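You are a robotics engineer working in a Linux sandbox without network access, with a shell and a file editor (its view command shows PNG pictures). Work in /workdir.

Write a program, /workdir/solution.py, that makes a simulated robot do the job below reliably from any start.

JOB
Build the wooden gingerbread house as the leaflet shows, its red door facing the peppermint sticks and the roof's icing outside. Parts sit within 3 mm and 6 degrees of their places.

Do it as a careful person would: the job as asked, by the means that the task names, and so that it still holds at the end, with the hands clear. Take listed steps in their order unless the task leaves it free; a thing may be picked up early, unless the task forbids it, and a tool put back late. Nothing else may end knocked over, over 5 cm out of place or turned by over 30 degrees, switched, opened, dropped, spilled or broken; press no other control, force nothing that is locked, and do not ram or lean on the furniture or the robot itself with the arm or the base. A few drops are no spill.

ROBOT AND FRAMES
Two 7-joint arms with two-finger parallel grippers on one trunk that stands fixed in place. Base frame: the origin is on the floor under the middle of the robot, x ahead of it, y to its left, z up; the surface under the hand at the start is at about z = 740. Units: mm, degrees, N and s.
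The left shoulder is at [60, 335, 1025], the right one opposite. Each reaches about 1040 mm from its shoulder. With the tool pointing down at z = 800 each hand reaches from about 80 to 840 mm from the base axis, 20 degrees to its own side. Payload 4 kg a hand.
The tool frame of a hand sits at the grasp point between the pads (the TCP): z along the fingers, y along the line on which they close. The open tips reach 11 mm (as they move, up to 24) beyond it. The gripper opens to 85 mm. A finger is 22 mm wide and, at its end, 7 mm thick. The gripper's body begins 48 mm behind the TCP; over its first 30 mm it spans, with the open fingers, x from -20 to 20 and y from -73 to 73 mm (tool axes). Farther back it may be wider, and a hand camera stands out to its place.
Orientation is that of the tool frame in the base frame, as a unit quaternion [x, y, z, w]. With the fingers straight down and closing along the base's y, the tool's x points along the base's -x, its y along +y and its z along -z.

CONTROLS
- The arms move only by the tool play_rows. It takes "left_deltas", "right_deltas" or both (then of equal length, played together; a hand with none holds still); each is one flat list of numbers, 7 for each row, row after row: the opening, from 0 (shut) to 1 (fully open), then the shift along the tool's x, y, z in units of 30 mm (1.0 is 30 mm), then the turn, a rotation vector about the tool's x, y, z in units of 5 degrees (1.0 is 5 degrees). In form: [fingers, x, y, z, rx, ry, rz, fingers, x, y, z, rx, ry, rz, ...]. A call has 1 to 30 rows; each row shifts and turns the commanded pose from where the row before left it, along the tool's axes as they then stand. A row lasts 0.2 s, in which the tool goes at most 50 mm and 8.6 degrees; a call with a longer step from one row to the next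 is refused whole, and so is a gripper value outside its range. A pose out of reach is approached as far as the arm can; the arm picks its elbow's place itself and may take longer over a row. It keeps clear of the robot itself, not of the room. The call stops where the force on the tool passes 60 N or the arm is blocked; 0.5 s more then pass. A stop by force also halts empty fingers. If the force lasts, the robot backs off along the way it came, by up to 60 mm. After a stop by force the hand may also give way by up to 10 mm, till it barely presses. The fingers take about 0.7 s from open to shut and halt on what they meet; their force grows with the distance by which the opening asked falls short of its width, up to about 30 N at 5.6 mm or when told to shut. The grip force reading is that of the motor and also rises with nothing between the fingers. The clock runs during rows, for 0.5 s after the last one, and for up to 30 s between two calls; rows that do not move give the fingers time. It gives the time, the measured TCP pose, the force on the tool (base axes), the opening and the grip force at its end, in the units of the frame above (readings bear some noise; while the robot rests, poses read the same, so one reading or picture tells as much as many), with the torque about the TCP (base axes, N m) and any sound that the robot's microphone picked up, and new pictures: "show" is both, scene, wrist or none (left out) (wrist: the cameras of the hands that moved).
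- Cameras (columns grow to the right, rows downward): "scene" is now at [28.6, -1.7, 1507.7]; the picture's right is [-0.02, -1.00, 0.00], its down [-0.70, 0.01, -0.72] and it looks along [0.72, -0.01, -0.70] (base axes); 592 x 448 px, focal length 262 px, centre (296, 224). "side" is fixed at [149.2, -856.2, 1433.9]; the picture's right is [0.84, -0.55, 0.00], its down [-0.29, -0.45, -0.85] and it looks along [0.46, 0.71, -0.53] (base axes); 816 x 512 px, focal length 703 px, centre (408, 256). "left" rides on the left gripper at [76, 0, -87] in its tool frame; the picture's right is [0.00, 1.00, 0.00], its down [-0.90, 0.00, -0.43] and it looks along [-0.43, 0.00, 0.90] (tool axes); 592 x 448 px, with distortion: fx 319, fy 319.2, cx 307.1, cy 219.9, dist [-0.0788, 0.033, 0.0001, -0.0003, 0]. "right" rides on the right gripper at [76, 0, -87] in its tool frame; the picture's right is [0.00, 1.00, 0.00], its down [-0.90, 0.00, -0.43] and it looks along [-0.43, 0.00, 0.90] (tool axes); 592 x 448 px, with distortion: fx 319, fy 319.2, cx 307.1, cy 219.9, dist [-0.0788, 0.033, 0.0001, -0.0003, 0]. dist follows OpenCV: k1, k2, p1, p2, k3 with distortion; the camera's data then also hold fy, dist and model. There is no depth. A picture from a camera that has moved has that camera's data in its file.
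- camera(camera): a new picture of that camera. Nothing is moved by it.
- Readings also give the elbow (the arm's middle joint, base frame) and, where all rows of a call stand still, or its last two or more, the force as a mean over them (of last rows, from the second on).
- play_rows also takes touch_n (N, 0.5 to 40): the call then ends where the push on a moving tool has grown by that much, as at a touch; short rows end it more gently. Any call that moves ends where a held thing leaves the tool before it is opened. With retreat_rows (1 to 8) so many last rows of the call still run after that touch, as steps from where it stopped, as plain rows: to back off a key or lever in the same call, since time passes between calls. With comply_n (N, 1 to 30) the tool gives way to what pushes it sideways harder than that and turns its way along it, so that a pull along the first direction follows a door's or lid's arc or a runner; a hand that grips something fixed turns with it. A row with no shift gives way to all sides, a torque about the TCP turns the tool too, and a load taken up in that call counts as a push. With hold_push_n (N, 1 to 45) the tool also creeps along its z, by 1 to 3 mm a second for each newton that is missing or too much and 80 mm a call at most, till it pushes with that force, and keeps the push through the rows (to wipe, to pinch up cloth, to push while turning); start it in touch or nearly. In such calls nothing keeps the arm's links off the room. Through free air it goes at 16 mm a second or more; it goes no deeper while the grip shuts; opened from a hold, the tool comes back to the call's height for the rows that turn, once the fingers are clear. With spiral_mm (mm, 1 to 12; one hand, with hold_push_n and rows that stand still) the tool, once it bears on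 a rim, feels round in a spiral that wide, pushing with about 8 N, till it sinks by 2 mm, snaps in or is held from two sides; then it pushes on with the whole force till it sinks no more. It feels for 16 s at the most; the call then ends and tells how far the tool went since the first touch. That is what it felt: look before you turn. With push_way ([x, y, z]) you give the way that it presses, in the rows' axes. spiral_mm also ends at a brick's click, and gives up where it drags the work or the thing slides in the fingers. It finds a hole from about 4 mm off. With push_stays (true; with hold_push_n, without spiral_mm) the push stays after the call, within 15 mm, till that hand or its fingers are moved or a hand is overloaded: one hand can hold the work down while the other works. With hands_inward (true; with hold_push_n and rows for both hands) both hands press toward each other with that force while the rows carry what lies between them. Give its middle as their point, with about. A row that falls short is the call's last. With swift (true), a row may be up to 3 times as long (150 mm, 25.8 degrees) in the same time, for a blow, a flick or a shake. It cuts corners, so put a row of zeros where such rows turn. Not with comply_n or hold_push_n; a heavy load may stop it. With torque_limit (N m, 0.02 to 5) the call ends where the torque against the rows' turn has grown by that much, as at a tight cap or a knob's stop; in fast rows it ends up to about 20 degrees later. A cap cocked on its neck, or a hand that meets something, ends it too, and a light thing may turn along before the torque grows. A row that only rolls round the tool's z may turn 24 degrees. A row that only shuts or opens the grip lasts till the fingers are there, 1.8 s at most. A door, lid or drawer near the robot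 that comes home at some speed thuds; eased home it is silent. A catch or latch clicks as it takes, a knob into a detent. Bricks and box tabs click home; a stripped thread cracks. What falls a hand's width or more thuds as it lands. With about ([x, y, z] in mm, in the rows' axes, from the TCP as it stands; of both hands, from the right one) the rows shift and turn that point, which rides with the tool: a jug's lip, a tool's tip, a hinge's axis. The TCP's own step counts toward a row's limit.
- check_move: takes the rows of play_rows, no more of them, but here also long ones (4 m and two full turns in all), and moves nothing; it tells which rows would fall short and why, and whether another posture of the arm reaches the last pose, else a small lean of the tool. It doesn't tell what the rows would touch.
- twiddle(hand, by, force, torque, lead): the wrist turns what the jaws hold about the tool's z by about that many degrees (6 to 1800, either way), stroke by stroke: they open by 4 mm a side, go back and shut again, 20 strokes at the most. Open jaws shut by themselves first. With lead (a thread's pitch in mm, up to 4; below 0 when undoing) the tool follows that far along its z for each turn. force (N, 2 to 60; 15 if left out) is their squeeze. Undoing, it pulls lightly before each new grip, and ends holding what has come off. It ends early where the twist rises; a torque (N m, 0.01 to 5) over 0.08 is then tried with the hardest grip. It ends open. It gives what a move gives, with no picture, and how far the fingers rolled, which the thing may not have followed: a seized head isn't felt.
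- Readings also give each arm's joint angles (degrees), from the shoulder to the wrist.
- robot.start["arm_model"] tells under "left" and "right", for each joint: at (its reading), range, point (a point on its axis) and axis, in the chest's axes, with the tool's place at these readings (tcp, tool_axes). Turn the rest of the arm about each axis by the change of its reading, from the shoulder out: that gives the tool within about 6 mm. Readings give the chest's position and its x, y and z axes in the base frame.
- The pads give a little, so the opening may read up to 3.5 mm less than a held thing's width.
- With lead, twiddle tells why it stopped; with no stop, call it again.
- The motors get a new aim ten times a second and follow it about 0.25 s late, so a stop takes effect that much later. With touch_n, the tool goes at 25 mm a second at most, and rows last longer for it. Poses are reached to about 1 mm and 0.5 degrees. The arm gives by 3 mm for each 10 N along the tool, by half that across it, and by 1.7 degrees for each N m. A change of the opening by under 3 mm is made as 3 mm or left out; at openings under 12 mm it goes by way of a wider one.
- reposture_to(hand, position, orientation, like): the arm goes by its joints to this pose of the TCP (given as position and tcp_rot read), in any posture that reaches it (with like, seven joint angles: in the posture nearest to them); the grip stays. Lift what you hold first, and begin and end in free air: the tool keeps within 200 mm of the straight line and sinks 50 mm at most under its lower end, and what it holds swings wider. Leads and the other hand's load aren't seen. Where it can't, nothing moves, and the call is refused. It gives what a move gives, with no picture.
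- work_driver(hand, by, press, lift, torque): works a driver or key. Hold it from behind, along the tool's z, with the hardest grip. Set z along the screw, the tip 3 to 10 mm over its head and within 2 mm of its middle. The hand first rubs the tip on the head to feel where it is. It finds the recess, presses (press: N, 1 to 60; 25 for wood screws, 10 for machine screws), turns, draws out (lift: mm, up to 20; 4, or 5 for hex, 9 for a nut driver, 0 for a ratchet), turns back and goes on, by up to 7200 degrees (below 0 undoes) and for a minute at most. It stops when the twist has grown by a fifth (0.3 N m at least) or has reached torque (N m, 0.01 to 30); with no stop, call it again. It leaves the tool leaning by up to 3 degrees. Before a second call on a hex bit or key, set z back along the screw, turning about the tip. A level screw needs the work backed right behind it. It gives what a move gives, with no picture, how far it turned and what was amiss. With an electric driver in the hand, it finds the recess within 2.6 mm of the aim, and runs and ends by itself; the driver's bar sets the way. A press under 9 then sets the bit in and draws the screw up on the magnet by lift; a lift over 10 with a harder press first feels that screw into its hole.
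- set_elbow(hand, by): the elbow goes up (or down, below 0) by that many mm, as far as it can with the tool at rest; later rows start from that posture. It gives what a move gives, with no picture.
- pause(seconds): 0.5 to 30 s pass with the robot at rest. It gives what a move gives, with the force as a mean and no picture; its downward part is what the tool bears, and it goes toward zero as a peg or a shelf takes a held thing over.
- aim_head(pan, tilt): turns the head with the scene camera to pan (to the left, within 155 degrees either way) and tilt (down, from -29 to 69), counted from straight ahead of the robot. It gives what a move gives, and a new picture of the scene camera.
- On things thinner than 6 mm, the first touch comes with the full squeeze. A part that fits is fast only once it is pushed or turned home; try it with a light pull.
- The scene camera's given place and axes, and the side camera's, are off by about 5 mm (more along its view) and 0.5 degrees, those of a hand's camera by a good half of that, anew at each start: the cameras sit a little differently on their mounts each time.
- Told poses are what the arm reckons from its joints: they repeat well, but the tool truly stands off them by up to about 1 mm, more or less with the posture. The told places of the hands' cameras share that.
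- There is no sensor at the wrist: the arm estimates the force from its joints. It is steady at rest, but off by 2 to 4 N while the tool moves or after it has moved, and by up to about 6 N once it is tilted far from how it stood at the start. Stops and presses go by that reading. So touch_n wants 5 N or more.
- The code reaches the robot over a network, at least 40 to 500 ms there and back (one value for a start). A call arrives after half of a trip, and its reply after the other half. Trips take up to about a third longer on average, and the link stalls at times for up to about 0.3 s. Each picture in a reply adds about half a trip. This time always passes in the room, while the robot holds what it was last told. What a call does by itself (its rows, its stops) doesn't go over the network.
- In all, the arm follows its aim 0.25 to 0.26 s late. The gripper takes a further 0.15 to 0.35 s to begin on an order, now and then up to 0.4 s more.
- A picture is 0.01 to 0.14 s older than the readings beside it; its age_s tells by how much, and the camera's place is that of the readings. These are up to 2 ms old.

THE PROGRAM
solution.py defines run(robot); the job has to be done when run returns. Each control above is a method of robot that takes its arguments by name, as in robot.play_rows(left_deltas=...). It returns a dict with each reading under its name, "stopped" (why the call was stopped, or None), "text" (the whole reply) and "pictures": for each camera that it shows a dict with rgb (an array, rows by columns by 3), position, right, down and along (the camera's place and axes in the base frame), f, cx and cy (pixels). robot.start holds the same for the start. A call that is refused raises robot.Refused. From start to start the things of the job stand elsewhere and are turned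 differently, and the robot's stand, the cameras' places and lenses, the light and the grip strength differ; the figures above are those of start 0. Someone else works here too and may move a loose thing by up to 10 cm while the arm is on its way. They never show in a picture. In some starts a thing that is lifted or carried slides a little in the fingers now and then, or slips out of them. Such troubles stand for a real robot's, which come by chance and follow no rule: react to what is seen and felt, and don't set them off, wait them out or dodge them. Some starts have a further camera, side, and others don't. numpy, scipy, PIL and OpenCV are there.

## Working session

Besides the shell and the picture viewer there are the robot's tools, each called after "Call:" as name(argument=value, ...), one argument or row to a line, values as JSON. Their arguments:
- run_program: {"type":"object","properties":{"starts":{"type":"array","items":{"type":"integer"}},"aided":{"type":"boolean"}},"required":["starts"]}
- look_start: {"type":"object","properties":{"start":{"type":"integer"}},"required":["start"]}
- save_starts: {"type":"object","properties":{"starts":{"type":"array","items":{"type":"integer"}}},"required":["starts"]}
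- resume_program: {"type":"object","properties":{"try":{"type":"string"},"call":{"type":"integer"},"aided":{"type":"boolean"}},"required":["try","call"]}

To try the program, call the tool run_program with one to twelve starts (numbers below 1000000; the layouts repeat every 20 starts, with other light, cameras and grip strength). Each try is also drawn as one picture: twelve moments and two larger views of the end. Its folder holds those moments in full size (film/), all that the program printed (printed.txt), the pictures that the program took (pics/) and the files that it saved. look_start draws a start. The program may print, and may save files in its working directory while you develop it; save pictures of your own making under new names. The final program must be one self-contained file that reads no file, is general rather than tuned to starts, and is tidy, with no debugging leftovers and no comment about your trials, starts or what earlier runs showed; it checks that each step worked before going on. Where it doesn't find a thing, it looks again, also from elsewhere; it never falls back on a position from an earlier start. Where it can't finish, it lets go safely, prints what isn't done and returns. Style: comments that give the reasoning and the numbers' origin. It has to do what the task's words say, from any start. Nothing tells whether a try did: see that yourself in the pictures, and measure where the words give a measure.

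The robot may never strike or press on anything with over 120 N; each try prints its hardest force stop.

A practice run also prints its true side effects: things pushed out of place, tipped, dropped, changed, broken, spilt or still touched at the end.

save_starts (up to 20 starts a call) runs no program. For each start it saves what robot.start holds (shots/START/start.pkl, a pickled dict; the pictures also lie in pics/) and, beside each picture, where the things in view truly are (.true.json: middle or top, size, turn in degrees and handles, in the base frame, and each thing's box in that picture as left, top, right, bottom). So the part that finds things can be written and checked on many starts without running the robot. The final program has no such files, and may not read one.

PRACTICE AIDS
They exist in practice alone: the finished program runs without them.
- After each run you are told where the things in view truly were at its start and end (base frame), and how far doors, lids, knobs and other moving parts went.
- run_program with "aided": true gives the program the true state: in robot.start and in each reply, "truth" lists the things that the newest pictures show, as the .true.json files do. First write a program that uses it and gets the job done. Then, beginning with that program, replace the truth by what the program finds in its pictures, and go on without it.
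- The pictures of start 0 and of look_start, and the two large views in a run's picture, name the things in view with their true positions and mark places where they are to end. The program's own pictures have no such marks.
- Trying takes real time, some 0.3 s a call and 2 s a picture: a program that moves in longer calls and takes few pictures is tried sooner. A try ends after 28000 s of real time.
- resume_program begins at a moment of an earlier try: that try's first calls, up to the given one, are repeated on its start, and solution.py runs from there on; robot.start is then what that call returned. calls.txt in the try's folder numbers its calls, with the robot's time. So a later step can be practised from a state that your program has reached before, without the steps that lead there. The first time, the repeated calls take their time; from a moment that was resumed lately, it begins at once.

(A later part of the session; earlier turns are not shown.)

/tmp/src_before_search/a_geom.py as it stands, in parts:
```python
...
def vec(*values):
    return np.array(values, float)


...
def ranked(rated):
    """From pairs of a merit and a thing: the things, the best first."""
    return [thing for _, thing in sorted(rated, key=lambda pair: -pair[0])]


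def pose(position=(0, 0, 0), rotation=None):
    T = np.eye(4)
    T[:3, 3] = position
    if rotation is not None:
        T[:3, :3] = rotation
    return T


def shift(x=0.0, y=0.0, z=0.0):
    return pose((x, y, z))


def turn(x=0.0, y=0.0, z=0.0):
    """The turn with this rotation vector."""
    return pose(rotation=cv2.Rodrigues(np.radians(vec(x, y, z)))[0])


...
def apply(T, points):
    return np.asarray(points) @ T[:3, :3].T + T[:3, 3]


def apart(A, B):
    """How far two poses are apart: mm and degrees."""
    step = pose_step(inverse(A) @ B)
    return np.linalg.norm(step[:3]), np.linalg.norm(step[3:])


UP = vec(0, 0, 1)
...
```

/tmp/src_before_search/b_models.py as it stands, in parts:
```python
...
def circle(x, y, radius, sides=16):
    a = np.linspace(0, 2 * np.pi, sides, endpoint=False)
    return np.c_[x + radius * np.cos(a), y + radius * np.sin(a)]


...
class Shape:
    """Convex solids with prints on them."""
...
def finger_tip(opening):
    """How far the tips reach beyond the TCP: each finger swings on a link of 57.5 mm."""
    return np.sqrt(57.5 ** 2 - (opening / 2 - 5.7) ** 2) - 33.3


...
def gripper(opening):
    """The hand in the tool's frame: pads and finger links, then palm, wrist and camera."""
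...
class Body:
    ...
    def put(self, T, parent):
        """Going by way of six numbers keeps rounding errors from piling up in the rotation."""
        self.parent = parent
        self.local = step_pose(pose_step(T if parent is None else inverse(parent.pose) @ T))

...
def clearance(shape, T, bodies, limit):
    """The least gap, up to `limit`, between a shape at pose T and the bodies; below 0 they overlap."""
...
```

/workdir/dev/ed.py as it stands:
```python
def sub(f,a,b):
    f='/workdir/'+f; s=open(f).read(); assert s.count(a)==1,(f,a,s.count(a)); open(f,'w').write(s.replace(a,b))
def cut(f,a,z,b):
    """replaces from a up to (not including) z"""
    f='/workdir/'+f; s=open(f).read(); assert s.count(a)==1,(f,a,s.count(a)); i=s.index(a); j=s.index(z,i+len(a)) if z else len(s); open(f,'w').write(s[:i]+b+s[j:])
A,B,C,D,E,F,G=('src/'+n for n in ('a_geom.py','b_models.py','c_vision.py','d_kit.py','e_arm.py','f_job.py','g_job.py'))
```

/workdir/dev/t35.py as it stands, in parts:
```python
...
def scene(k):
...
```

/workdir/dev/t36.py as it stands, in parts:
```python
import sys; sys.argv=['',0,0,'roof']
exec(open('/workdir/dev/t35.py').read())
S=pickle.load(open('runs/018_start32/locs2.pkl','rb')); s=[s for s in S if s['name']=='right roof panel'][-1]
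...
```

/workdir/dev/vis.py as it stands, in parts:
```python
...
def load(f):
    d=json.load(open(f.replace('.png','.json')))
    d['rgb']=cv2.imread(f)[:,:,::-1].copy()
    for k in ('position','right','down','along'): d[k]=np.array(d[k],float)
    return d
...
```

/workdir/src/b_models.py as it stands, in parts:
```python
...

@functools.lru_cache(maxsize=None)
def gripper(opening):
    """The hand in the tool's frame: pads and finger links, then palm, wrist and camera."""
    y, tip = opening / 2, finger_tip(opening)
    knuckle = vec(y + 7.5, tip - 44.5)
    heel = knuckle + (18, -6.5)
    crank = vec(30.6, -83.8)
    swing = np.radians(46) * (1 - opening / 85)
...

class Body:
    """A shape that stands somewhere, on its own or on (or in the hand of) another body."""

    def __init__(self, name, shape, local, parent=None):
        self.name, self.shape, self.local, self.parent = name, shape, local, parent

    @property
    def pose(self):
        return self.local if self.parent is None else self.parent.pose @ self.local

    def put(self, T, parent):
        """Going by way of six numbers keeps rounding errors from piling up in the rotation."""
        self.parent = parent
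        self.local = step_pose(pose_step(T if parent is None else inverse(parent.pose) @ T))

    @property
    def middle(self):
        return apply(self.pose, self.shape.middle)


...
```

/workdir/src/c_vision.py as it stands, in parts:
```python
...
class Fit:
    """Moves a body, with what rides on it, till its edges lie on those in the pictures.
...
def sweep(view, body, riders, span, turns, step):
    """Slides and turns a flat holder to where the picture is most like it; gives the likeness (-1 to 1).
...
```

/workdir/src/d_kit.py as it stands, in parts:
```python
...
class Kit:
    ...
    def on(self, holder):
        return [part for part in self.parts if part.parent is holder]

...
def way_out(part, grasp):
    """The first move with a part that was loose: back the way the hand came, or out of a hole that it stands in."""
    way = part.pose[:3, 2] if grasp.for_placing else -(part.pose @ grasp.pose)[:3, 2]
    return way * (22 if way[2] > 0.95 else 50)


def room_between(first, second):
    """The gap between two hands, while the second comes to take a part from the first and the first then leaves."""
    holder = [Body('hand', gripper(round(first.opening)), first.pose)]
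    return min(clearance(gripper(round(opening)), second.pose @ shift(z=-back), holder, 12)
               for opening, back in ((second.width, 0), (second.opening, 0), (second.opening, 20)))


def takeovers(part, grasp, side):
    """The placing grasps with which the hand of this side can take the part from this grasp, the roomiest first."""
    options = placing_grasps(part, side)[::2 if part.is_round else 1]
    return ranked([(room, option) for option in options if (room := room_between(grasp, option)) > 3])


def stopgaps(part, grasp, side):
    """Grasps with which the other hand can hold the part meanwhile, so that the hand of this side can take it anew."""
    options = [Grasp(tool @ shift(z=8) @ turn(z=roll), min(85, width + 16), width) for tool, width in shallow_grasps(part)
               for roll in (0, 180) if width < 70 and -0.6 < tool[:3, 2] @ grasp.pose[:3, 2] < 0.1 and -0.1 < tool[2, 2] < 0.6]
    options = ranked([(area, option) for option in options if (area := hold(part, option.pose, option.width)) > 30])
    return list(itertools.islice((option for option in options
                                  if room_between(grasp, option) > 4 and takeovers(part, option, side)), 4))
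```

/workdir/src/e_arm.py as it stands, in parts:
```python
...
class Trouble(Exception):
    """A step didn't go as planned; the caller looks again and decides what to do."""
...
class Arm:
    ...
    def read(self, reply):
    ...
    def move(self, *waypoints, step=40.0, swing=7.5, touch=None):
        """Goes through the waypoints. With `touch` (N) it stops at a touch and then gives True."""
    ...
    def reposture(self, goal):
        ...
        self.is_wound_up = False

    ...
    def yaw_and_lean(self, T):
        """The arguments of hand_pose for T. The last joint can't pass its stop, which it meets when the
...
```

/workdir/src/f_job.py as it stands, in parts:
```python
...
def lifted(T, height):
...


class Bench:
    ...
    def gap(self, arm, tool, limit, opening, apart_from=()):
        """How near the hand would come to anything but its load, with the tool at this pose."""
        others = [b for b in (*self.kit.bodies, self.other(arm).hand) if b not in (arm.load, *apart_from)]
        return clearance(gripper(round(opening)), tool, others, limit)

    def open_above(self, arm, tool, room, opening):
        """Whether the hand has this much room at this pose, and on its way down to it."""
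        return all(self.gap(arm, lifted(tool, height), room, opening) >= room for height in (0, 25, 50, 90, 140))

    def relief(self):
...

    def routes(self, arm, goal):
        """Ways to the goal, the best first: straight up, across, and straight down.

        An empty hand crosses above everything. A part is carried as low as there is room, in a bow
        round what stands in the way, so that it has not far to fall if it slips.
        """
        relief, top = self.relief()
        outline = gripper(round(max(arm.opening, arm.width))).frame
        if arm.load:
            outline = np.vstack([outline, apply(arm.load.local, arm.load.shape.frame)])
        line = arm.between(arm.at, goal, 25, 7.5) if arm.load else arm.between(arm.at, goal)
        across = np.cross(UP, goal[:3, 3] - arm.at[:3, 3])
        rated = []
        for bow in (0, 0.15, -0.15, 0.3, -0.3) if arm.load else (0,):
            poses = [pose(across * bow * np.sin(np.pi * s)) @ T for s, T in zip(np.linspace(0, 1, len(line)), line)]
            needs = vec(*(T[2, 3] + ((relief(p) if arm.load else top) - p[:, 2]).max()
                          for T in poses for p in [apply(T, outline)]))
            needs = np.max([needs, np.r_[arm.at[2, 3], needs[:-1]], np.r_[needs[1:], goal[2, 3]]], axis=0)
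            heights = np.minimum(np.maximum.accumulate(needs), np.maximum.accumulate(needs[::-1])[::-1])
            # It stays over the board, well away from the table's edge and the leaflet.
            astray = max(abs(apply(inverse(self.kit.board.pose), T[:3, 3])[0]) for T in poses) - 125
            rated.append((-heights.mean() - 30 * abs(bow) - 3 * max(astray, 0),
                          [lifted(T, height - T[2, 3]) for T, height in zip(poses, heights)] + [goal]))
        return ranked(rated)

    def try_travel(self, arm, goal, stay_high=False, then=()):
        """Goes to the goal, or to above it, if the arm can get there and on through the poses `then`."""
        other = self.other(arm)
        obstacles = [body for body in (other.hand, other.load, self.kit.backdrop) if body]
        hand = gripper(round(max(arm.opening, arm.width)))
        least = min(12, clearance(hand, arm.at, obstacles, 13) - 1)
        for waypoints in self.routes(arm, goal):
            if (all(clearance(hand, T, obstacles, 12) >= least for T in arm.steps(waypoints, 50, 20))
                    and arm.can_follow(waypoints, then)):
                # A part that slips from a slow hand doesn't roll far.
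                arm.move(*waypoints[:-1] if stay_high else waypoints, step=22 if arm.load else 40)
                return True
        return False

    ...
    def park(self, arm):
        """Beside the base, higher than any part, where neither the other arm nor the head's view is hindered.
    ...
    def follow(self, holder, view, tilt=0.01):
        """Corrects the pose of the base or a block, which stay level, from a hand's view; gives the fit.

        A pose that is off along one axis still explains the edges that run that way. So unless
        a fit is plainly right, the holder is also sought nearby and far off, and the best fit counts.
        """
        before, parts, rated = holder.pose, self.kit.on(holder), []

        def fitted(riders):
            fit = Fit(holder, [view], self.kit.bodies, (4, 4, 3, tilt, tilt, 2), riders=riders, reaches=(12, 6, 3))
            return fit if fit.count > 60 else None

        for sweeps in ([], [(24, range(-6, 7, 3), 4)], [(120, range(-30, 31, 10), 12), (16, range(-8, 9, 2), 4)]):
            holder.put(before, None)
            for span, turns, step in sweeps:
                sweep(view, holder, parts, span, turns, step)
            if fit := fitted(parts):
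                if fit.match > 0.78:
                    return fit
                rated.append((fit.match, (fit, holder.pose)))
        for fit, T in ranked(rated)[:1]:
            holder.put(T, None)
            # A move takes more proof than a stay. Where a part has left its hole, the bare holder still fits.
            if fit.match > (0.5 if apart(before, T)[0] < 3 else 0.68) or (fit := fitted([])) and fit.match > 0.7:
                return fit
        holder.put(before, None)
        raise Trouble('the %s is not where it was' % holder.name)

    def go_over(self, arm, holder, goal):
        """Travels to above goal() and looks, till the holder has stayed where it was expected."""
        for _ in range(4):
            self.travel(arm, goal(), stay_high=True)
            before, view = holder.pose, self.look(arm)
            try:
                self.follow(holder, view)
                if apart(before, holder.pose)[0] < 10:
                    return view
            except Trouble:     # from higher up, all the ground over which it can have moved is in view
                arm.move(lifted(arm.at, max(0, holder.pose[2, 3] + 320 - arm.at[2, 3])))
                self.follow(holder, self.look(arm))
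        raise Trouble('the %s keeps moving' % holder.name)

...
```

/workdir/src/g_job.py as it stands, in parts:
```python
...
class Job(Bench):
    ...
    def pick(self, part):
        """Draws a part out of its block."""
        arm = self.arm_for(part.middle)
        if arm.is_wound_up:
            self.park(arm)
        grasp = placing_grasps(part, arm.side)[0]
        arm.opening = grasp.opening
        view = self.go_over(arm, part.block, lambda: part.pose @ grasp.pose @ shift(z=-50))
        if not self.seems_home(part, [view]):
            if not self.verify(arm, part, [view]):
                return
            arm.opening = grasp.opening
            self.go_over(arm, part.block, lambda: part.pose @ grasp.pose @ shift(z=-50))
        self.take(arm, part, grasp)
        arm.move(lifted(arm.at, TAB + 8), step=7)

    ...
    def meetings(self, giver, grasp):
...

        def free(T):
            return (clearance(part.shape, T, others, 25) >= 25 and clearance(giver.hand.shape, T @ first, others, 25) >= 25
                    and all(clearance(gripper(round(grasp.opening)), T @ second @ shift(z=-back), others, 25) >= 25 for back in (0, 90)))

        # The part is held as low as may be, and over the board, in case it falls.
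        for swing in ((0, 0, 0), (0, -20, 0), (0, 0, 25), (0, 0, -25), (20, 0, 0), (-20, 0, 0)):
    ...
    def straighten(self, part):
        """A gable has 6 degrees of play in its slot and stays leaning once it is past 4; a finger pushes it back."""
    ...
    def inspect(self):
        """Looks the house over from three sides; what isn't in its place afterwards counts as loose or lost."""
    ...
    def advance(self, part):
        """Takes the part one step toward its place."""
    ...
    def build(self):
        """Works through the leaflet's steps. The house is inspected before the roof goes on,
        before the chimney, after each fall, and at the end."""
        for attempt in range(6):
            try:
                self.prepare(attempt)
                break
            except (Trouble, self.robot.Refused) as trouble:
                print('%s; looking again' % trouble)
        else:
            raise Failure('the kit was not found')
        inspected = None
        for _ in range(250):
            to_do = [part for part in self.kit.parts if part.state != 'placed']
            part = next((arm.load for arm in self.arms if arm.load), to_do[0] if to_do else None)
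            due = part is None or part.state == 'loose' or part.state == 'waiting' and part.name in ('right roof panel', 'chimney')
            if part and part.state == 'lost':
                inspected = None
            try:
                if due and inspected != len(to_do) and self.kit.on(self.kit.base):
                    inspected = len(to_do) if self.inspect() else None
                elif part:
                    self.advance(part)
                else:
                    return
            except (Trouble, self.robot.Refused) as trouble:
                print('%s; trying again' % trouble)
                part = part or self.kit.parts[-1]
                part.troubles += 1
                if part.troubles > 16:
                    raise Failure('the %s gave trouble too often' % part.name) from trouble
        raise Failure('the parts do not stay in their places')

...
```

```bash
cd /workdir; cat > /tmp/e.py <<'EOF'
exec(open('/workdir/dev/ed.py').read())
sub(B,'''class Body:''','''@functools.lru_cache(maxsize=None)
def knuckles(opening):
    """The hand without its two fingers' ends; this much of it is modelled only to some 4 mm."""
    return Shape(gripper(opening).solids[4:])


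class Body:''')
cut(F,'''        others = [b for b in (*self.kit.bodies, self.other(arm).hand) if b not in (arm.load, *apart_from)]''','''    def open_above''','''        others = [b for b in (*self.kit.bodies, self.other(arm).hand) if b not in (arm.load, *apart_from)]
        limit = clearance(gripper(round(opening)), tool, others, limit)
        # The house stands only by its own weight, and the lightest brush would put it out of true.
        house = [b for b in others if b.parent is self.kit.base]
        return clearance(knuckles(round(opening)), tool, house, limit + 6) - 6

''')
sub(F,'''    def routes(self, arm, goal):''','''    def step_clear(self, arm):
        """Steps aside if the hand or its load would come near something on its way up, such as a gable's hook."""
        others = [body for body in self.kit.bodies if body is not arm.load]

        def room(aside):
            ways = [aside / 2 + 5 * UP, *(aside + height * UP for height in range(10, 150, 10))]
            gap = min(self.gap(arm, pose(way) @ arm.at, 10, arm.width) for way in ways)
            return min(clearance(arm.load.shape, pose(way) @ arm.load.pose, others, gap) for way in ways) if arm.load else gap

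        if room(np.zeros(3)) < 5:
            asides = [vec(x, y, 0) for length in (15, 35, 60) for x, y in circle(0, 0, length, 8)]
            aside = max([np.zeros(3), *asides], key=lambda aside: room(aside) - np.linalg.norm(aside) / 20)
            arm.move(pose(aside + 10 * UP) @ arm.at, step=7)

    def routes(self, arm, goal):''')
sub(F,'''        other = self.other(arm)
        obstacles = [body for body in (other.hand''','''        self.step_clear(arm)
        other = self.other(arm)
        obstacles = [body for body in (other.hand''')
sub(F,'''        if arm.is_wound_up:
            arm.reposture(rest)
''','''        if arm.is_wound_up:
            with contextlib.suppress(self.robot.Refused):       # with a load it may find no way
                arm.reposture(rest)
        if apart(arm.at, rest)[0] > 10:
            raise Trouble('the %s hand cannot get out of the way' % arm.name)
''')
cut(F,'''        before, parts, rated = holder.pose, self.kit.on(holder), []''','''    def go_over''','''        before, parts, rated = holder.pose, self.kit.on(holder), []
        # The white base is plain to see by itself, whatever has befallen the house; a block is told by its parts too.
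        riders = [] if holder is self.kit.base else parts

        def fitted(riders):
            fit = Fit(holder, [view], self.kit.bodies, (4, 4, 3, tilt, tilt, 2), riders=riders, reaches=(12, 6, 3))
            return fit if fit.count > 60 else None

        for sweeps in ([], [(24, range(-6, 7, 3), 4)], [(120, range(-30, 31, 10), 12), (16, range(-8, 9, 2), 4)]):
            holder.put(before, None)
            for span, turns, step in sweeps:
                sweep(view, holder, parts, span, turns, step)
            if fit := fitted(riders):
                if fit.match > 0.78:
                    return fit
                rated.append((fit.match, (fit, holder.pose)))
        for fit, T in ranked(rated)[:1]:
            holder.put(T, None)
            # A move takes more proof than a stay. Where a part has left its hole, the bare block still fits.
            if fit.match > (0.5 if apart(before, T)[0] < 3 else 0.68) or (fit := fitted([])) and fit.match > 0.7:
                return fit
        holder.put(before, None)
        raise Trouble('the %s is not where it was' % holder.name)

''')
sub(D,'''    return list(itertools.islice((option for option in options
                                  if room_between(grasp, option) > 4 and takeovers(part, option, side)), 4))''','''    body = [Body(part.name, part.shape, np.eye(4))]
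    return list(itertools.islice((option for option in options if clearance(gripper(round(option.opening)), option.pose, body, 3) > 2.5
                                  and room_between(grasp, option) > 4 and takeovers(part, option, side)), 4))''')
sub(D,'''    way = part.pose[:3, 2] if grasp.for_placing else -(part.pose @ grasp.pose)[:3, 2]
    return way * (22 if way[2] > 0.95 else 50)''','''    way = part.pose[:3, 2] if grasp.for_placing else -(part.pose @ grasp.pose)[:3, 2]
    return way * (22 if way[2] > 0.99 else 50)''')
sub(G,'''        def free(T):
            return (clearance(part.shape, T, others, 25) >= 25 and clearance(giver.hand.shape, T @ first, others, 25) >= 25
                    and all(clearance(gripper(round(grasp.opening)), T @ second @ shift(z=-back), others, 25) >= 25 for back in (0, 90)))
''','''        def free(T):
            hand = gripper(round(grasp.opening))
            shapes = ((part.shape, np.eye(4)), (giver.hand.shape, first), (hand, second), (hand, second @ shift(z=-90)))
            return all(clearance(shape, lifted(T, height) @ local, others, 25) >= 25 for height in (0, 45, 90) for shape, local in shapes)
''')
sub(G,'''            if arm.is_wound_up:
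                self.park(arm)
            if not arm.grasp.for_placing:''','''            if arm.is_wound_up and (part.troubles > part.earlier_troubles or arm.joints[5] < 0):
                self.park(arm)
            if not arm.grasp.for_placing:''')
cut(G,'''        inspected = None
        for _ in range(250):''','''            except (Trouble, self.robot.Refused) as trouble:
                print('%s; trying again' % trouble)''','''        inspected, is_suspect = None, False
        for _ in range(250):
            to_do = [part for part in self.kit.parts if part.state != 'placed']
            part = next((arm.load for arm in self.arms if arm.load), to_do[0] if to_do else None)
            state = part.state if part else 'waiting'
            is_due = inspected != len(to_do) and (not part or state == 'waiting' and part.name in ('right roof panel', 'chimney'))
            try:
                if (is_due or is_suspect and state in ('waiting', 'loose')) and self.kit.on(self.kit.base):
                    is_suspect = not self.inspect()
                    inspected = None if is_suspect else len(to_do)
                elif part:
                    self.advance(part)
                    is_suspect |= state == 'loose' and part.state == 'held'
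                else:
                    return
''')
sub(G,'''                part = part or self.kit.parts[-1]
''','''                part, is_suspect = part or self.kit.parts[-1], True
''')
sub(G,'''        before the chimney, after each fall, and at the end."""''','''        before the chimney and at the end; also after each trouble, and once a loose part has been fetched."""''')
EOF
python /tmp/e.py; sed -n '/def build/,/def set_down/p' src/g_job.py; cat > dev/t41.py <<'EOF'
import sys; sys.argv=['',0,0,'roof']
exec(open('/workdir/dev/t35.py').read())
for k in (4,5,6,7,13):
  for g,s in ((0,1),(1,-1),(0,-1),(1,1)):
   for shiftx in (0,1):
    job,p,H=scene(k); kit=job.kit; p.state='waiting'
    q=kit.parts[g]; q.put(q.pose@shift(z=-6)@turn(y=6*s)@shift(z=6),None); q.state='loose'
    for r in kit.parts[4:min(k,7)]:
        if shiftx: r.put(shift(9*s)@r.pose,None); r.state='loose'
    job.try_travel=lambda *a,**k:True; job.verify=lambda *a:True; job.look=lambda *a:None
    out=[]
    for a in job.arms: a.move=lambda *w,**k:out.append(w[-1])
    try: job.straighten(q); r='ok tip %s %s'%((apply(out[1],(0,0,finger_tip(0)))-kit.base.pose[:3,3]).round(),job.left.yaw_and_lean(out[1]))
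    except Trouble as e: r=e
    print(k,q.name,s,shiftx,r)
EOF
python dev/t41.py
```

```text
    def build(self):
        """Works through the leaflet's steps. The house is inspected before the roof goes on,
        before the chimney and at the end; also after each trouble, and once a loose part has been fetched."""
        for attempt in range(6):
            try:
                self.prepare(attempt)
                break
            except (Trouble, self.robot.Refused) as trouble:
                print('%s; looking again' % trouble)
        else:
            raise Failure('the kit was not found')
        inspected, is_suspect = None, False
        for _ in range(250):
            to_do = [part for part in self.kit.parts if part.state != 'placed']
            part = next((arm.load for arm in self.arms if arm.load), to_do[0] if to_do else None)
            state = part.state if part else 'waiting'
            is_due = inspected != len(to_do) and (not part or state == 'waiting' and part.name in ('right roof panel', 'chimney'))
            try:
                if (is_due or is_suspect and state in ('waiting', 'loose')) and self.kit.on(self.kit.base):
                    is_suspect = not self.inspect()
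                    inspected = None if is_suspect else len(to_do)
                elif part:
                    self.advance(part)
                    is_suspect |= state == 'loose' and part.state == 'held'
                else:
                    return
            except (Trouble, self.robot.Refused) as trouble:
                print('%s; trying again' % trouble)
                part, is_suspect = part or self.kit.parts[-1], True
                part.troubles += 1
                if part.troubles > 16:
                    raise Failure('the %s gave trouble too often' % part.name) from trouble
        raise Failure('the parts do not stay in their places')

    def set_down(self, arm):Traceback (most recent call last):
  File "/workdir/dev/t41.py", line 13, in <module>
    try: job.straighten(q); r='ok tip %s %s'%((apply(out[1],(0,0,finger_tip(0)))-kit.base.pose[:3,3]).round(),job.left.yaw_and_lean(out[1]))
         ~~~~~~~~~~~~~~^^^
  File "/workdir/src/g_job.py", line 359, in straighten
    arm = self.arm_for(part.middle + (0, 50 * (-1) ** part.troubles, 0))
  File "/workdir/src/f_job.py", line 26, in arm_for
    self.park(self.other(arm))
    ~~~~~~~~~^^^^^^^^^^^^^^^^^
  File "/workdir/src/f_job.py", line 137, in park
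    with contextlib.suppress(self.robot.Refused):       # with a load it may find no way
                             ^^^^^^^^^^^^^^^^^^
AttributeError: 'R' object has no attribute 'Refused'
```

```bash
cd /workdir && ls && ls src dev && wc -l src/*.py && cat dev/mk.sh && cat dev/t41.py && sed -n 1,80p dev/t35.py
```

```text
__pycache__
dev
pics
runs
shots
solution.py
src
start0
v
dev:
P.json
base.py
both.sh
cal.py
dbg.py
drop.py
e1.py
e2.py
e3.py
e4.py
e5.py
e6.py
e7.py
ed.py
found.pkl
lg.sh
lib.py
logm.py
mk.sh
mkhold.py
mkload.py
mksmp.py
mont.py
mounts.pkl
old_e_arm.py
pv.py
r1.py
r2.py
rec.py
replay.py
shapes.py
smp.py
smp2.py
t1.py
t10.py
t11.py
t12.py
t13.py
t14.py
t15.py
t16.py
t17.py
t18.py
t19.py
t2.py
t20.py
t21.py
t22.py
t23.py
t24.py
t25.py
t26.py
t27.py
t28.py
t29.py
t3.py
t30.py
t31.py
t32.py
t33.py
t34.py
t35.py
t36.py
t37.py
t38.py
t39.py
t4.py
t40.py
t41.py
t5.py
t6.py
t7.py
t8.py
t9.py
tr.py
vis.py

src:
a_geom.py
b_models.py
c_vision.py
d_kit.py
e_arm.py
f_job.py
g_job.py
    71 src/a_geom.py
   341 src/b_models.py
   373 src/c_vision.py
   170 src/d_kit.py
   195 src/e_arm.py
   326 src/f_job.py
   485 src/g_job.py
  1961 total
#!/bin/bash
# usage: mk.sh file...  -> solution.py from the library and these files
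cd /workdir; cat src/[a-y]_*.py "$@" > solution.py; python -m py_compile solution.py && wc -l solution.py
import sys; sys.argv=['',0,0,'roof']
exec(open('/workdir/dev/t35.py').read())
for k in (4,5,6,7,13):
  for g,s in ((0,1),(1,-1),(0,-1),(1,1)):
   for shiftx in (0,1):
    job,p,H=scene(k); kit=job.kit; p.state='waiting'
    q=kit.parts[g]; q.put(q.pose@shift(z=-6)@turn(y=6*s)@shift(z=6),None); q.state='loose'
    for r in kit.parts[4:min(k,7)]:
        if shiftx: r.put(shift(9*s)@r.pose,None); r.state='loose'
    job.try_travel=lambda *a,**k:True; job.verify=lambda *a:True; job.look=lambda *a:None
    out=[]
    for a in job.arms: a.move=lambda *w,**k:out.append(w[-1])
    try: job.straighten(q); r='ok tip %s %s'%((apply(out[1],(0,0,finger_tip(0)))-kit.base.pose[:3,3]).round(),job.left.yaw_and_lean(out[1]))
    except Trouble as e: r=e
    print(k,q.name,s,shiftx,r)
# random resting poses: does a grasp fit, else does the drag plan lead to one?
exec(open('/workdir/dev/lib.py').read())
import sys
class R: start=pickle.load(open('shots/0/start.pkl','rb'))
half=int(sys.argv[1]); N=int(sys.argv[2]); kinds=sys.argv[3].split(',')
def scene(k):
    job=Job(R()); job.lay_out(shift(450,0,BASE_Z)); kit=job.kit
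    for q in kit.parts[:k]: q.parent,q.local,q.state=kit.base,q.place,'placed'
    for a in job.arms: a.hand.local=kit.board.pose @ hand_pose((20, a.side * 310, 260), a.side * 90)
    p=kit.parts[k]; p.state='lost'
    H=np.full((700,1100),740.0,np.float32)
    for b in kit.bodies:
        if b.name in('table','backdrop'): continue
        for s in b.shape.solids:
            c=apply(b.pose,s.corners); lo=c.min(0); hi=c.max(0)
            g=np.mgrid[int(lo[0]):int(hi[0])+2,int(lo[1]):int(hi[1])+2].reshape(2,-1).T
            n=s.planes[:,:3]@b.pose[:3,:3].T; d=s.planes[:,3]-n@b.pose[:3,3]
            top=np.min([-(d[i]+g@n[i,:2])/n[i,2] for i in range(len(n)) if n[i,2]>1e-3],0)
            ins=((np.c_[g,top-0.01]@n.T+d)<0.3).all(1)
            np.maximum.at(H,(g[ins,0]-100,g[ins,1]+550),top[ins])
    return job,p,H
def settle(p,H,xy,rot,rng,slide=1.0):
    com=p.shape.skin[0].mean(0); pts=np.vstack([p.shape.frame,p.shape.skin[0][:1500]])-com
    def h(xy,rot):
        q=pts@rot.T; i=np.clip((q[:,:2]+xy+(-100,550)+.5).astype(int),0,(699,1099))
        return (H[i[:,0],i[:,1]]-q[:,2]).max()
    best=h(xy,rot)
    for s in np.r_[np.full(500,6),np.full(400,2),np.full(200,.5)]:
        d=rng.normal(0,s/3,2)*slide*rng.integers(2); r=turn(*rng.normal(0,s,3)*(1,1,.3))[:3,:3]@rot
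        t=h(xy+d,r)
        if t<best-0.35*np.linalg.norm(d)-1e-3: best,xy,rot=t,xy+d,r
    p.put(pose(np.r_[xy,best],rot)@pose(-com),None); p.state='loose'
out=[]
for n in range(half,N,2):
    rng=np.random.default_rng(n); kit=Kit(np.eye(4))
    k=int(rng.choice([i for i,q in enumerate(kit.parts) if q.kind in kinds]))
    job,p,H=scene(k); kit=job.kit
    a,b=p.pose[:2,3],(kit.base.pose@p.place)[:2,3]
    xy=a+(b-a)*rng.uniform(0.1,1)+rng.normal(0,40,2); xy[0]=np.clip(xy[0],330,600)
    rot=(turn(z=rng.choice([0,90,180,270])+rng.normal(0,20))@turn(y=rng.choice([-90,90])+rng.normal(0,10)))[:3,:3]
    settle(p,H,xy,rot,rng)
    msg='%d %s at %s tilt %.0f:'%(n,p.name,(p.middle-kit.base.pose[:3,3]).round(),np.degrees(np.arccos(abs(p.pose[2,0]))))
    t=time.time(); job.try_travel=lambda *a,**k:True
    for a in job.arms: a.move=lambda *w,**k:False
    ok=False
    for i in range(6):
        arm=job.left if p.middle[1]>0 else job.right
        if any(job.loose_grasps(arm,p)): ok=True; break
        before=p.pose; p.troubles=i
        try: job.drag(arm,p)
        except Trouble as e:
            w=(p.pose[:3,3]-before[:3,3])/0.9; msg+=' drag%s'%w[:2].round() if w.any() else ' nofinger'
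            if w.any(): settle(p,H,apply(pose(w)@before,p.shape.skin[0].mean(0))[:2],before[:3,:3],rng)
    print(msg,'OK' if ok else 'STUCK','%.0fs'%(time.time()-t),flush=True)
```

```bash
cd /workdir && cat src/a_geom.py src/b_models.py
```

```text
import contextlib
import functools
import itertools
import typing

import cv2
import numpy as np
from scipy.optimize import least_squares
from scipy.spatial import ConvexHull
from scipy.spatial.transform import Rotation

# ---------------------------------------------------------------- poses
# A pose is a 4 x 4 matrix; lengths are in mm and angles in degrees.


def vec(*values):
    return np.array(values, float)


def unit(v):
    return v / np.maximum(np.linalg.norm(v, axis=-1, keepdims=True), 1e-9)


def ranked(rated):
    """From pairs of a merit and a thing: the things, the best first."""
    return [thing for _, thing in sorted(rated, key=lambda pair: -pair[0])]


def pose(position=(0, 0, 0), rotation=None):
    T = np.eye(4)
    T[:3, 3] = position
    if rotation is not None:
        T[:3, :3] = rotation
    return T


def shift(x=0.0, y=0.0, z=0.0):
    return pose((x, y, z))


def turn(x=0.0, y=0.0, z=0.0):
    """The turn with this rotation vector."""
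    return pose(rotation=cv2.Rodrigues(np.radians(vec(x, y, z)))[0])


def step_pose(step):
    """The pose for six numbers: a shift and a rotation vector."""
    return shift(*step[:3]) @ turn(*step[3:])


def pose_step(T):
    return np.r_[T[:3, 3], Rotation.from_matrix(T[:3, :3]).as_rotvec(degrees=True)]


def inverse(T):
    return pose(-T[:3, :3].T @ T[:3, 3], T[:3, :3].T)


def apply(T, points):
    return np.asarray(points) @ T[:3, :3].T + T[:3, 3]


def apart(A, B):
    """How far two poses are apart: mm and degrees."""
    step = pose_step(inverse(A) @ B)
    return np.linalg.norm(step[:3]), np.linalg.norm(step[3:])


UP = vec(0, 0, 1)
FINGERS_DOWN = turn(y=180)

# ---------------------------------------------------------------- shapes
# The kit's and the gripper's measures were taken from hand-camera pictures. A part's own frame
# has z up and its origin where the part meets the top of its holder; plates are thin along x.

# Colours as a top face shows them, for a camera that shows the snow base as 200, 200, 200.
PAINTS = dict(snow=(200, 200, 200), hole=(85, 85, 85), oak=(172, 134, 96), slot=(60, 45, 30),
              board=(92, 75, 60), table=(96, 70, 54), ginger=(147, 81, 40), icing=(215, 215, 215),
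              pane=(210, 165, 65), door=(145, 52, 46), brick=(138, 42, 36), fir=(60, 105, 60),
              red=(177, 62, 56), yellow=(204, 165, 53), green=(78, 128, 83), stripe=(170, 55, 55),
              hand=(45, 45, 50), room=(96, 70, 54))
PAINT = {name: number for number, name in enumerate(PAINTS)}
COLOURS = np.array(list(PAINTS.values()), np.float32)
TAB = 12.0      # every tab, peg and tenon goes this deep into its holder
PLATE = 6.0     # thickness of the plates
TEXELS = 4      # per mm, of the painted faces
SKIN = 4.0


def along(corners, spacing):
    """Points about `spacing` apart along pairs of corners, and the direction at each."""
    points, ways = [], []
    for a, b in corners:
        count = max(1, int(round(np.linalg.norm(b - a) / spacing)))
        points.append(a + np.outer((np.arange(count) + 0.5) / count, b - a))
        ways.append(np.tile(unit(b - a), (count, 1)))
    return np.vstack(points), np.vstack(ways)


def ring(points):
    return list(zip(points, np.roll(points, -1, 0)))


class Solid:
    """A convex piece, stretched between polygons that have equally many corners."""

    normal = np.zeros(3)

    def __init__(self, paint, *polygons):
        polygons = [np.array(p, float) for p in polygons]
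        self.paint = PAINT[paint]
        self.corners = np.vstack(polygons)
        self.planes = np.unique(ConvexHull(self.corners).equations.round(5), axis=0)
        self.lines = [line for p in polygons for line in ring(p)]
        self.lines += [line for a, b in zip(polygons, polygons[1:]) for line in zip(a, b)]


def prism(paint, outline, low=-PLATE / 2, high=PLATE / 2):
    """An outline in y and z, drawn out along x."""
    return Solid(paint, *([(x, y, z) for y, z in outline] for x in (low, high)))


def rectangle(left, right, low, high):
    return np.array([(left, low), (right, low), (right, high), (left, high)], float)


def box(paint, x, y, z):
    return prism(paint, rectangle(*y, *z), *x)


def circle(x, y, radius, sides=16):
    a = np.linspace(0, 2 * np.pi, sides, endpoint=False)
    return np.c_[x + radius * np.cos(a), y + radius * np.sin(a)]


def turned(paint, *levels, sides=16):
    """A round piece about z, from (radius, height) pairs."""
    return Solid(paint, *(np.c_[circle(0, 0, r, sides), np.full(sides, z)] for r, z in levels))


def mirrored(outline):
    return np.array(outline, float) * (-1, 1)


def stroke(line, width):
    """The outline of a line of icing."""
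    across = unit(np.gradient(line, axis=0))[:, ::-1] * (-width / 2, width / 2)
    return np.vstack([line + across, (line - across)[::-1]])


class Print:
    """Polygons painted on the face where coordinate `axis` equals `level`."""

    def __init__(self, axis, level, *figures):
        self.axis, self.level, self.normal = axis, level, np.eye(3)[axis]
        self.others = [k for k in range(3) if k != axis]
        corners = np.vstack([polygon for _, polygon in figures])
        self.low = corners.min(0) - 1
        size = ((corners.max(0) + 1 - self.low) * TEXELS).astype(int)
        self.texture = np.full(size[::-1], -1, np.int16)
        self.lines = []
        for paint, polygon in figures:
            fine = np.round((polygon - self.low) * TEXELS * 16).astype(np.int32)
            cv2.fillPoly(self.texture, [fine], PAINT[paint], shift=4)
            self.lines += ring(np.insert(np.array(polygon, float), axis, level, 1))

    def paint_over(self, points, paints):
        texel = np.round((points[:, self.others] - self.low) * TEXELS).astype(int)
        on = np.flatnonzero((abs(points[:, self.axis] - self.level) < 0.02) & (texel >= 0).all(1)
                            & (texel < self.texture.shape[::-1]).all(1))
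        found = self.texture[texel[on, 1], texel[on, 0]]
        paints[on[found >= 0]] = found[found >= 0]


class Stripes:
    """The two red bands that wind round a peppermint stick."""

    normal = np.zeros(3)

    def __init__(self, radius, low, high, period, width, start):
        self.low, self.high, self.period, self.width, self.start = low, high, period, width, start
        z = np.linspace(low, high, 49)
        self.lines = []
        for offset in (0, width, period, period + width):
            a = np.pi * (z - start - offset) / period
            helix = np.c_[radius * np.cos(a), radius * np.sin(a), z]
            self.lines += zip(helix, helix[1:])

    def paint_over(self, points, paints):
        x, y, z = points.T
        phase = (z - self.start - self.period * np.arctan2(y, x) / np.pi) % self.period
        paints[(phase < self.width) & (z > self.low) & (z < self.high)] = PAINT['stripe']


class Shape:
    """Convex solids with prints on them."""

    def __init__(self, solids, prints=(), spacing=1.5):
        self.solids, self.prints, self.spacing = solids, prints, spacing
        self.corners = np.vstack([s.corners for s in solids])
        self.low, self.high = self.corners.min(0), self.corners.max(0)
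        self.middle = (self.low + self.high) / 2
        self.radius = np.linalg.norm(self.corners - self.middle, axis=1).max()

    def edges(self):
        """Points along all edges and the direction at each; and for flat prints the face's normal, else zeros."""
        pieces = [(*along(piece.lines, self.spacing), piece.normal) for piece in (*self.solids, *self.prints)]
        return np.vstack([np.c_[points, ways, np.tile(normal, (len(ways), 1))] for points, ways, normal in pieces])

    def frame(self):
        """Points along the solids' edges: where two convex solids meet, an edge of one is in the other."""
        points = along([line for solid in self.solids for line in solid.lines], max(3, self.radius / 40))[0]
        points = np.vstack([self.corners, points])
        return points[np.unique(np.round(points / 2), axis=0, return_index=True)[1]]

    def skin(self):
        """Points strewn over the outside, one for each SKIN square mm, with their normals and paints."""
        random = np.random.default_rng(0)
        pieces = []
        for solid in self.solids:
            hull = ConvexHull(solid.corners)
            facets = solid.corners[hull.simplices]
            areas = np.linalg.norm(np.cross(facets[:, 1] - facets[:, 0], facets[:, 2] - facets[:, 0]), axis=1)
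            chosen = random.choice(len(areas), int(hull.area / SKIN), p=areas / areas.sum())
            points = (facets[chosen] * random.dirichlet((1, 1, 1), len(chosen))[..., None]).sum(1)
            pieces.append((points, hull.equations[chosen, :3], np.full(len(chosen), solid.paint)))
        points, normals, paints = (np.concatenate(column) for column in zip(*pieces))
        for figure in self.prints:
            figure.paint_over(points, paints)
        outside = random.permutation(np.flatnonzero(self.heights(points + 0.2 * normals) > 0))
        return points[outside], normals[outside], paints[outside]

    def heights(self, points):
        """How far each point is outside (a little too little off corners); below 0 it is inside."""
        return np.min([(s.planes[:, :3] @ points.T + s.planes[:, 3:]).max(0) for s in self.solids], axis=0)

    def gap(self, points, limit):
        """How near these points come, if nearer than `limit`."""
        reach = max(limit, 0)
        points = points[((points > self.low - reach) & (points < self.high + reach)).all(1)]
        return min(limit, self.heights(points).min()) if len(points) else limit


def tab(width, paint='ginger'):
    """A plate's tab; its end is chamfered by 1 mm."""
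    levels = ((1, -TAB), (0, 1 - TAB), (0, 0))
    return Solid(paint, *(np.c_[rectangle(c - PLATE / 2, PLATE / 2 - c, c - width / 2, width / 2 - c), np.full(4, z)]
                          for c, z in levels))


def windows(near, far, low, high):
    """Two windows, one on each side: a white frame with four yellow panes."""
    figures = []
    y, z = (near + far) / 2, (low + high) / 2
    columns, rows = ((near + 2.5, y - 1.2), (y + 1.2, far - 2.5)), ((low + 2.5, z - 1.2), (z + 1.2, high - 2.5))
    for side in (1, -1):
        figures.append(('icing', rectangle(near, far, low, high) * (side, 1)))
        figures += [('pane', rectangle(*ys, *zs) * (side, 1)) for ys in columns for zs in rows]
    return figures


# The roof rests on the gables' slopes, with its lower edge in the corner of their hooks.
HOOK = vec(64.3, 64.0)
APEX = 118.0
SLOPE = np.degrees(np.arctan2(APEX - HOOK[1], HOOK[0]))
ROOF_LENGTH = 83.0


def gable(with_door):
    hook = [(55.7, 48.2), (76, 65.3), (71.5, 70.1), (55.7, 56.7)]
    solids = [tab(60), prism('ginger', rectangle(-55.7, 55.7, 0, 56.7)), prism('ginger', hook), prism('ginger', mirrored(hook)),
              prism('ginger', [(-55.7, 56.7), (55.7, 56.7), HOOK, (0, APEX), HOOK * (-1, 1)])]
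    u, t = np.linspace(-5, 5, 61), np.linspace(0, 2 * np.pi, 32, endpoint=False)
    scallops = stroke(np.c_[9.86 * u, 110.8 - 8.28 * abs(u) - 3.4 * abs(np.sin(np.pi * u))], 2.8)
    heart = 0.67 * np.c_[16 * np.sin(t) ** 3, 13 * np.cos(t) - 5 * np.cos(2 * t) - 2 * np.cos(3 * t) - np.cos(4 * t)] + (0, 80.6)
    icing = [('icing', scallops), ('icing', heart)]
    if with_door:
        arch = [(15.5 * np.cos(a), 38.8 + 15.5 * np.sin(a)) for a in np.linspace(0, np.pi, 9)]
        solids.append(prism('door', [(-15.5, 0), (15.5, 0), *arch], -6, -3))
        return Shape(solids, [Print(0, -3, *icing, *windows(24.5, 45, 24.5, 50.9))])
    return Shape(solids, [Print(0, x, *icing, *windows(8.8, 36.1, 24.5, 50.9)) for x in (-3, 3)])


def wall():
    return Shape([tab(44), prism('ginger', rectangle(-40.9, 40.9, 0, 66))],
                 [Print(0, x, *windows(6.9, 29.3, 19.1, 46.6)) for x in (-3, 3)])


def tree():
    tiers = ((22.7, 6.2, 9.1, 28.3), (17.7, 28.3, 6.2, 48.4), (12.7, 48.4, 0.2, 71.3))
    return Shape([tab(16), prism('fir', rectangle(-11.8, 11.8, 0, 6.2))]
                 + [prism('fir', [(-a, low), (a, low), (b, high), (-b, high)]) for a, low, b, high in tiers], spacing=1)


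def roof():
    """A panel with a notch for the chimney, icing on its front and a batten on its back."""
    top = ROOF_LENGTH - TAB
    u = np.linspace(-3, 3, 61)
    icing = [('icing', stroke(np.c_[19.6 * u, 54.5 - 15.8 * row - 10.2 * abs(np.sin(np.pi * (u + row / 2)))], 2.7))
             for row in range(4)]
    batten = Solid('ginger', *(np.insert(rectangle(-y, y, 23.5, 31.5), 0, x, 1) for x, y in ((3, 41), (8, 38))))
    return Shape([box('ginger', (-3, 3), (-62.3, 62.3), (-TAB, top - 11)), batten]
                 + [box('ginger', (-3, 3), y, (top - 11, top)) for y in ((-62.3, -9.5), (9.5, 62.3))], [Print(0, -3, *icing)])


def chimney():
    """Its underside is cut to straddle the ridge; the tenon goes into the panels' notches."""
    half = [(0, 17.5), (16, 4.5), (16, 47), (0, 47)]
    return Shape([prism('brick', half, -14.8, 14.8), prism('brick', mirrored(half), -14.8, 14.8),
                  box('brick', (-8, 8), (-7, 7), (-TAB, 17.5)), box('icing', (-15.2, 15.2), (-16.2, 16.2), (47, 51.5))], spacing=1)


def stick():
    return Shape([turned('icing', (5, -TAB), (6, 1 - TAB), (6, 46.5), (5, 47.5))], [Stripes(6, -10, 44, 14, 6.3, 11.7)], 1)


def gumdrop(colour):
    return Shape([turned('oak', (3, -11.5), (4, -10.5), (4, 0)), turned(colour, (11, 0), (10.4, 14), (9, 18.6), (5.5, 20.5))], spacing=1)


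def slot(x, y, length_x, length_y):
    return rectangle(x - length_x / 2, x + length_x / 2, y - length_y / 2, y + length_y / 2)


def snow_base():
    holes = [slot(75, 0, 6.8, 60.8), slot(-15, 0, 6.8, 60.8), circle(-80, 0, 4.4)]
    for side in (1, -1):
        holes += [slot(30, 50 * side, 44.8, 6.8), slot(-22, 98 * side, 6.8, 16.8),
                  circle(-47, 32 * side, 6.4), circle(-76, 80 * side, 4.4)]
    # It is 20 mm thick, but the lowest 2 mm are lost in shadow.
    return Shape([box('snow', (-100, 100), (-125, 125), (-18, 0))], [Print(2, 0, *(('hole', h) for h in holes))], 2)


def slotted_block(holes):
    return Shape([box('oak', (-125, 125), (-78, 78), (-18, 0))], [Print(2, 0, *(('slot', h) for h in holes))], 2)


def link(a, b, thickness, width):
    """A bar of the finger linkage from joint a to joint b (y, z in the tool's frame)."""
    way = unit(b - a) * thickness / 2
    across = way[::-1] * (-1, 1)
    return [a - way + across, a - way - across, b + way - across, b + way + across], width / 2


def finger_tip(opening):
    """How far the tips reach beyond the TCP: each finger swings on a link of 57.5 mm."""
    return np.sqrt(57.5 ** 2 - (opening / 2 - 5.7) ** 2) - 33.3


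@functools.lru_cache(maxsize=None)
def gripper(opening):
    """The hand in the tool's frame: pads and finger links, then palm, wrist and camera."""
    y, tip = opening / 2, finger_tip(opening)
    knuckle = vec(y + 7.5, tip - 44.5)
    heel = knuckle + (18, -6.5)
    crank = vec(30.6, -83.8)
    swing = np.radians(46) * (1 - opening / 85)
    crank_end = crank + 31.8 * vec(np.cos(swing - 0.13), np.sin(swing - 0.13))
    pieces = [(rectangle(y, y + 6.5, tip - 37.5, tip), 11),
              (rectangle(y + 6.5, y + 10.5, tip - 37.5, tip - 8), 8),
              ([(y + 1.5, tip - 37.5), (y + 10.5, tip - 30), heel + (6, 3), heel + (3, -6), (y + 1.5, tip - 50)], 13.5),
              link(vec(13.2, -77.8), knuckle, 12, 39), link(crank_end, heel, 12, 27), link(crank, crank_end, 14, 27)]
    solids = [prism('hand', np.array(outline, float) * (side, 1), -half, half)
              for outline, half in pieces for side in (1, -1)]
    solids += [box('hand', (-16, 16), (-24, 24), (-100, -49)), box('hand', (-30, 30), (-38, 38), (-100, -75)),
               turned('hand', (39, -135), (39, -97), sides=10), turned('hand', (48, -340), (48, -135), sides=10),
               box('hand', (-57, -33), (-15, 15), (-122, -80)), box('hand', (30, 83), (-47, 47), (-160, -133)),
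               box('hand', (63, 98), (-15, 15), (-118, -88))]
    return Shape(solids, spacing=1)


@functools.lru_cache(maxsize=None)
def knuckles(opening):
    """The hand without its two fingers' ends; this much of it is modelled only to some 4 mm."""
    return Shape(gripper(opening).solids[4:])


class Body:
    """A shape that stands somewhere, on its own or on (or in the hand of) another body."""

    def __init__(self, name, shape, local, parent=None):
        self.name, self.shape, self.local, self.parent = name, shape, local, parent

    @property
    def pose(self):
        return self.local if self.parent is None else self.parent.pose @ self.local

    def put(self, T, parent):
        """Going by way of six numbers keeps rounding errors from piling up in the rotation."""
        self.parent = parent
        self.local = step_pose(pose_step(T if parent is None else inverse(parent.pose) @ T))

    @property
    def middle(self):
        return apply(self.pose, self.shape.middle)


def clearance(shape, T, bodies, limit):
    """The least gap, up to `limit`, between a shape at pose T and the bodies; below 0 they overlap."""
    back = inverse(T)
    for body in bodies:
        relative = back @ body.pose
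        middle = apply(relative, body.shape.middle)
        if np.linalg.norm(middle - np.clip(middle, shape.low, shape.high)) < body.shape.radius + max(limit, 0):
            limit = shape.gap(apply(relative, body.shape.frame), limit)
            limit = body.shape.gap(apply(inverse(relative), shape.frame), limit)
    return limit
```

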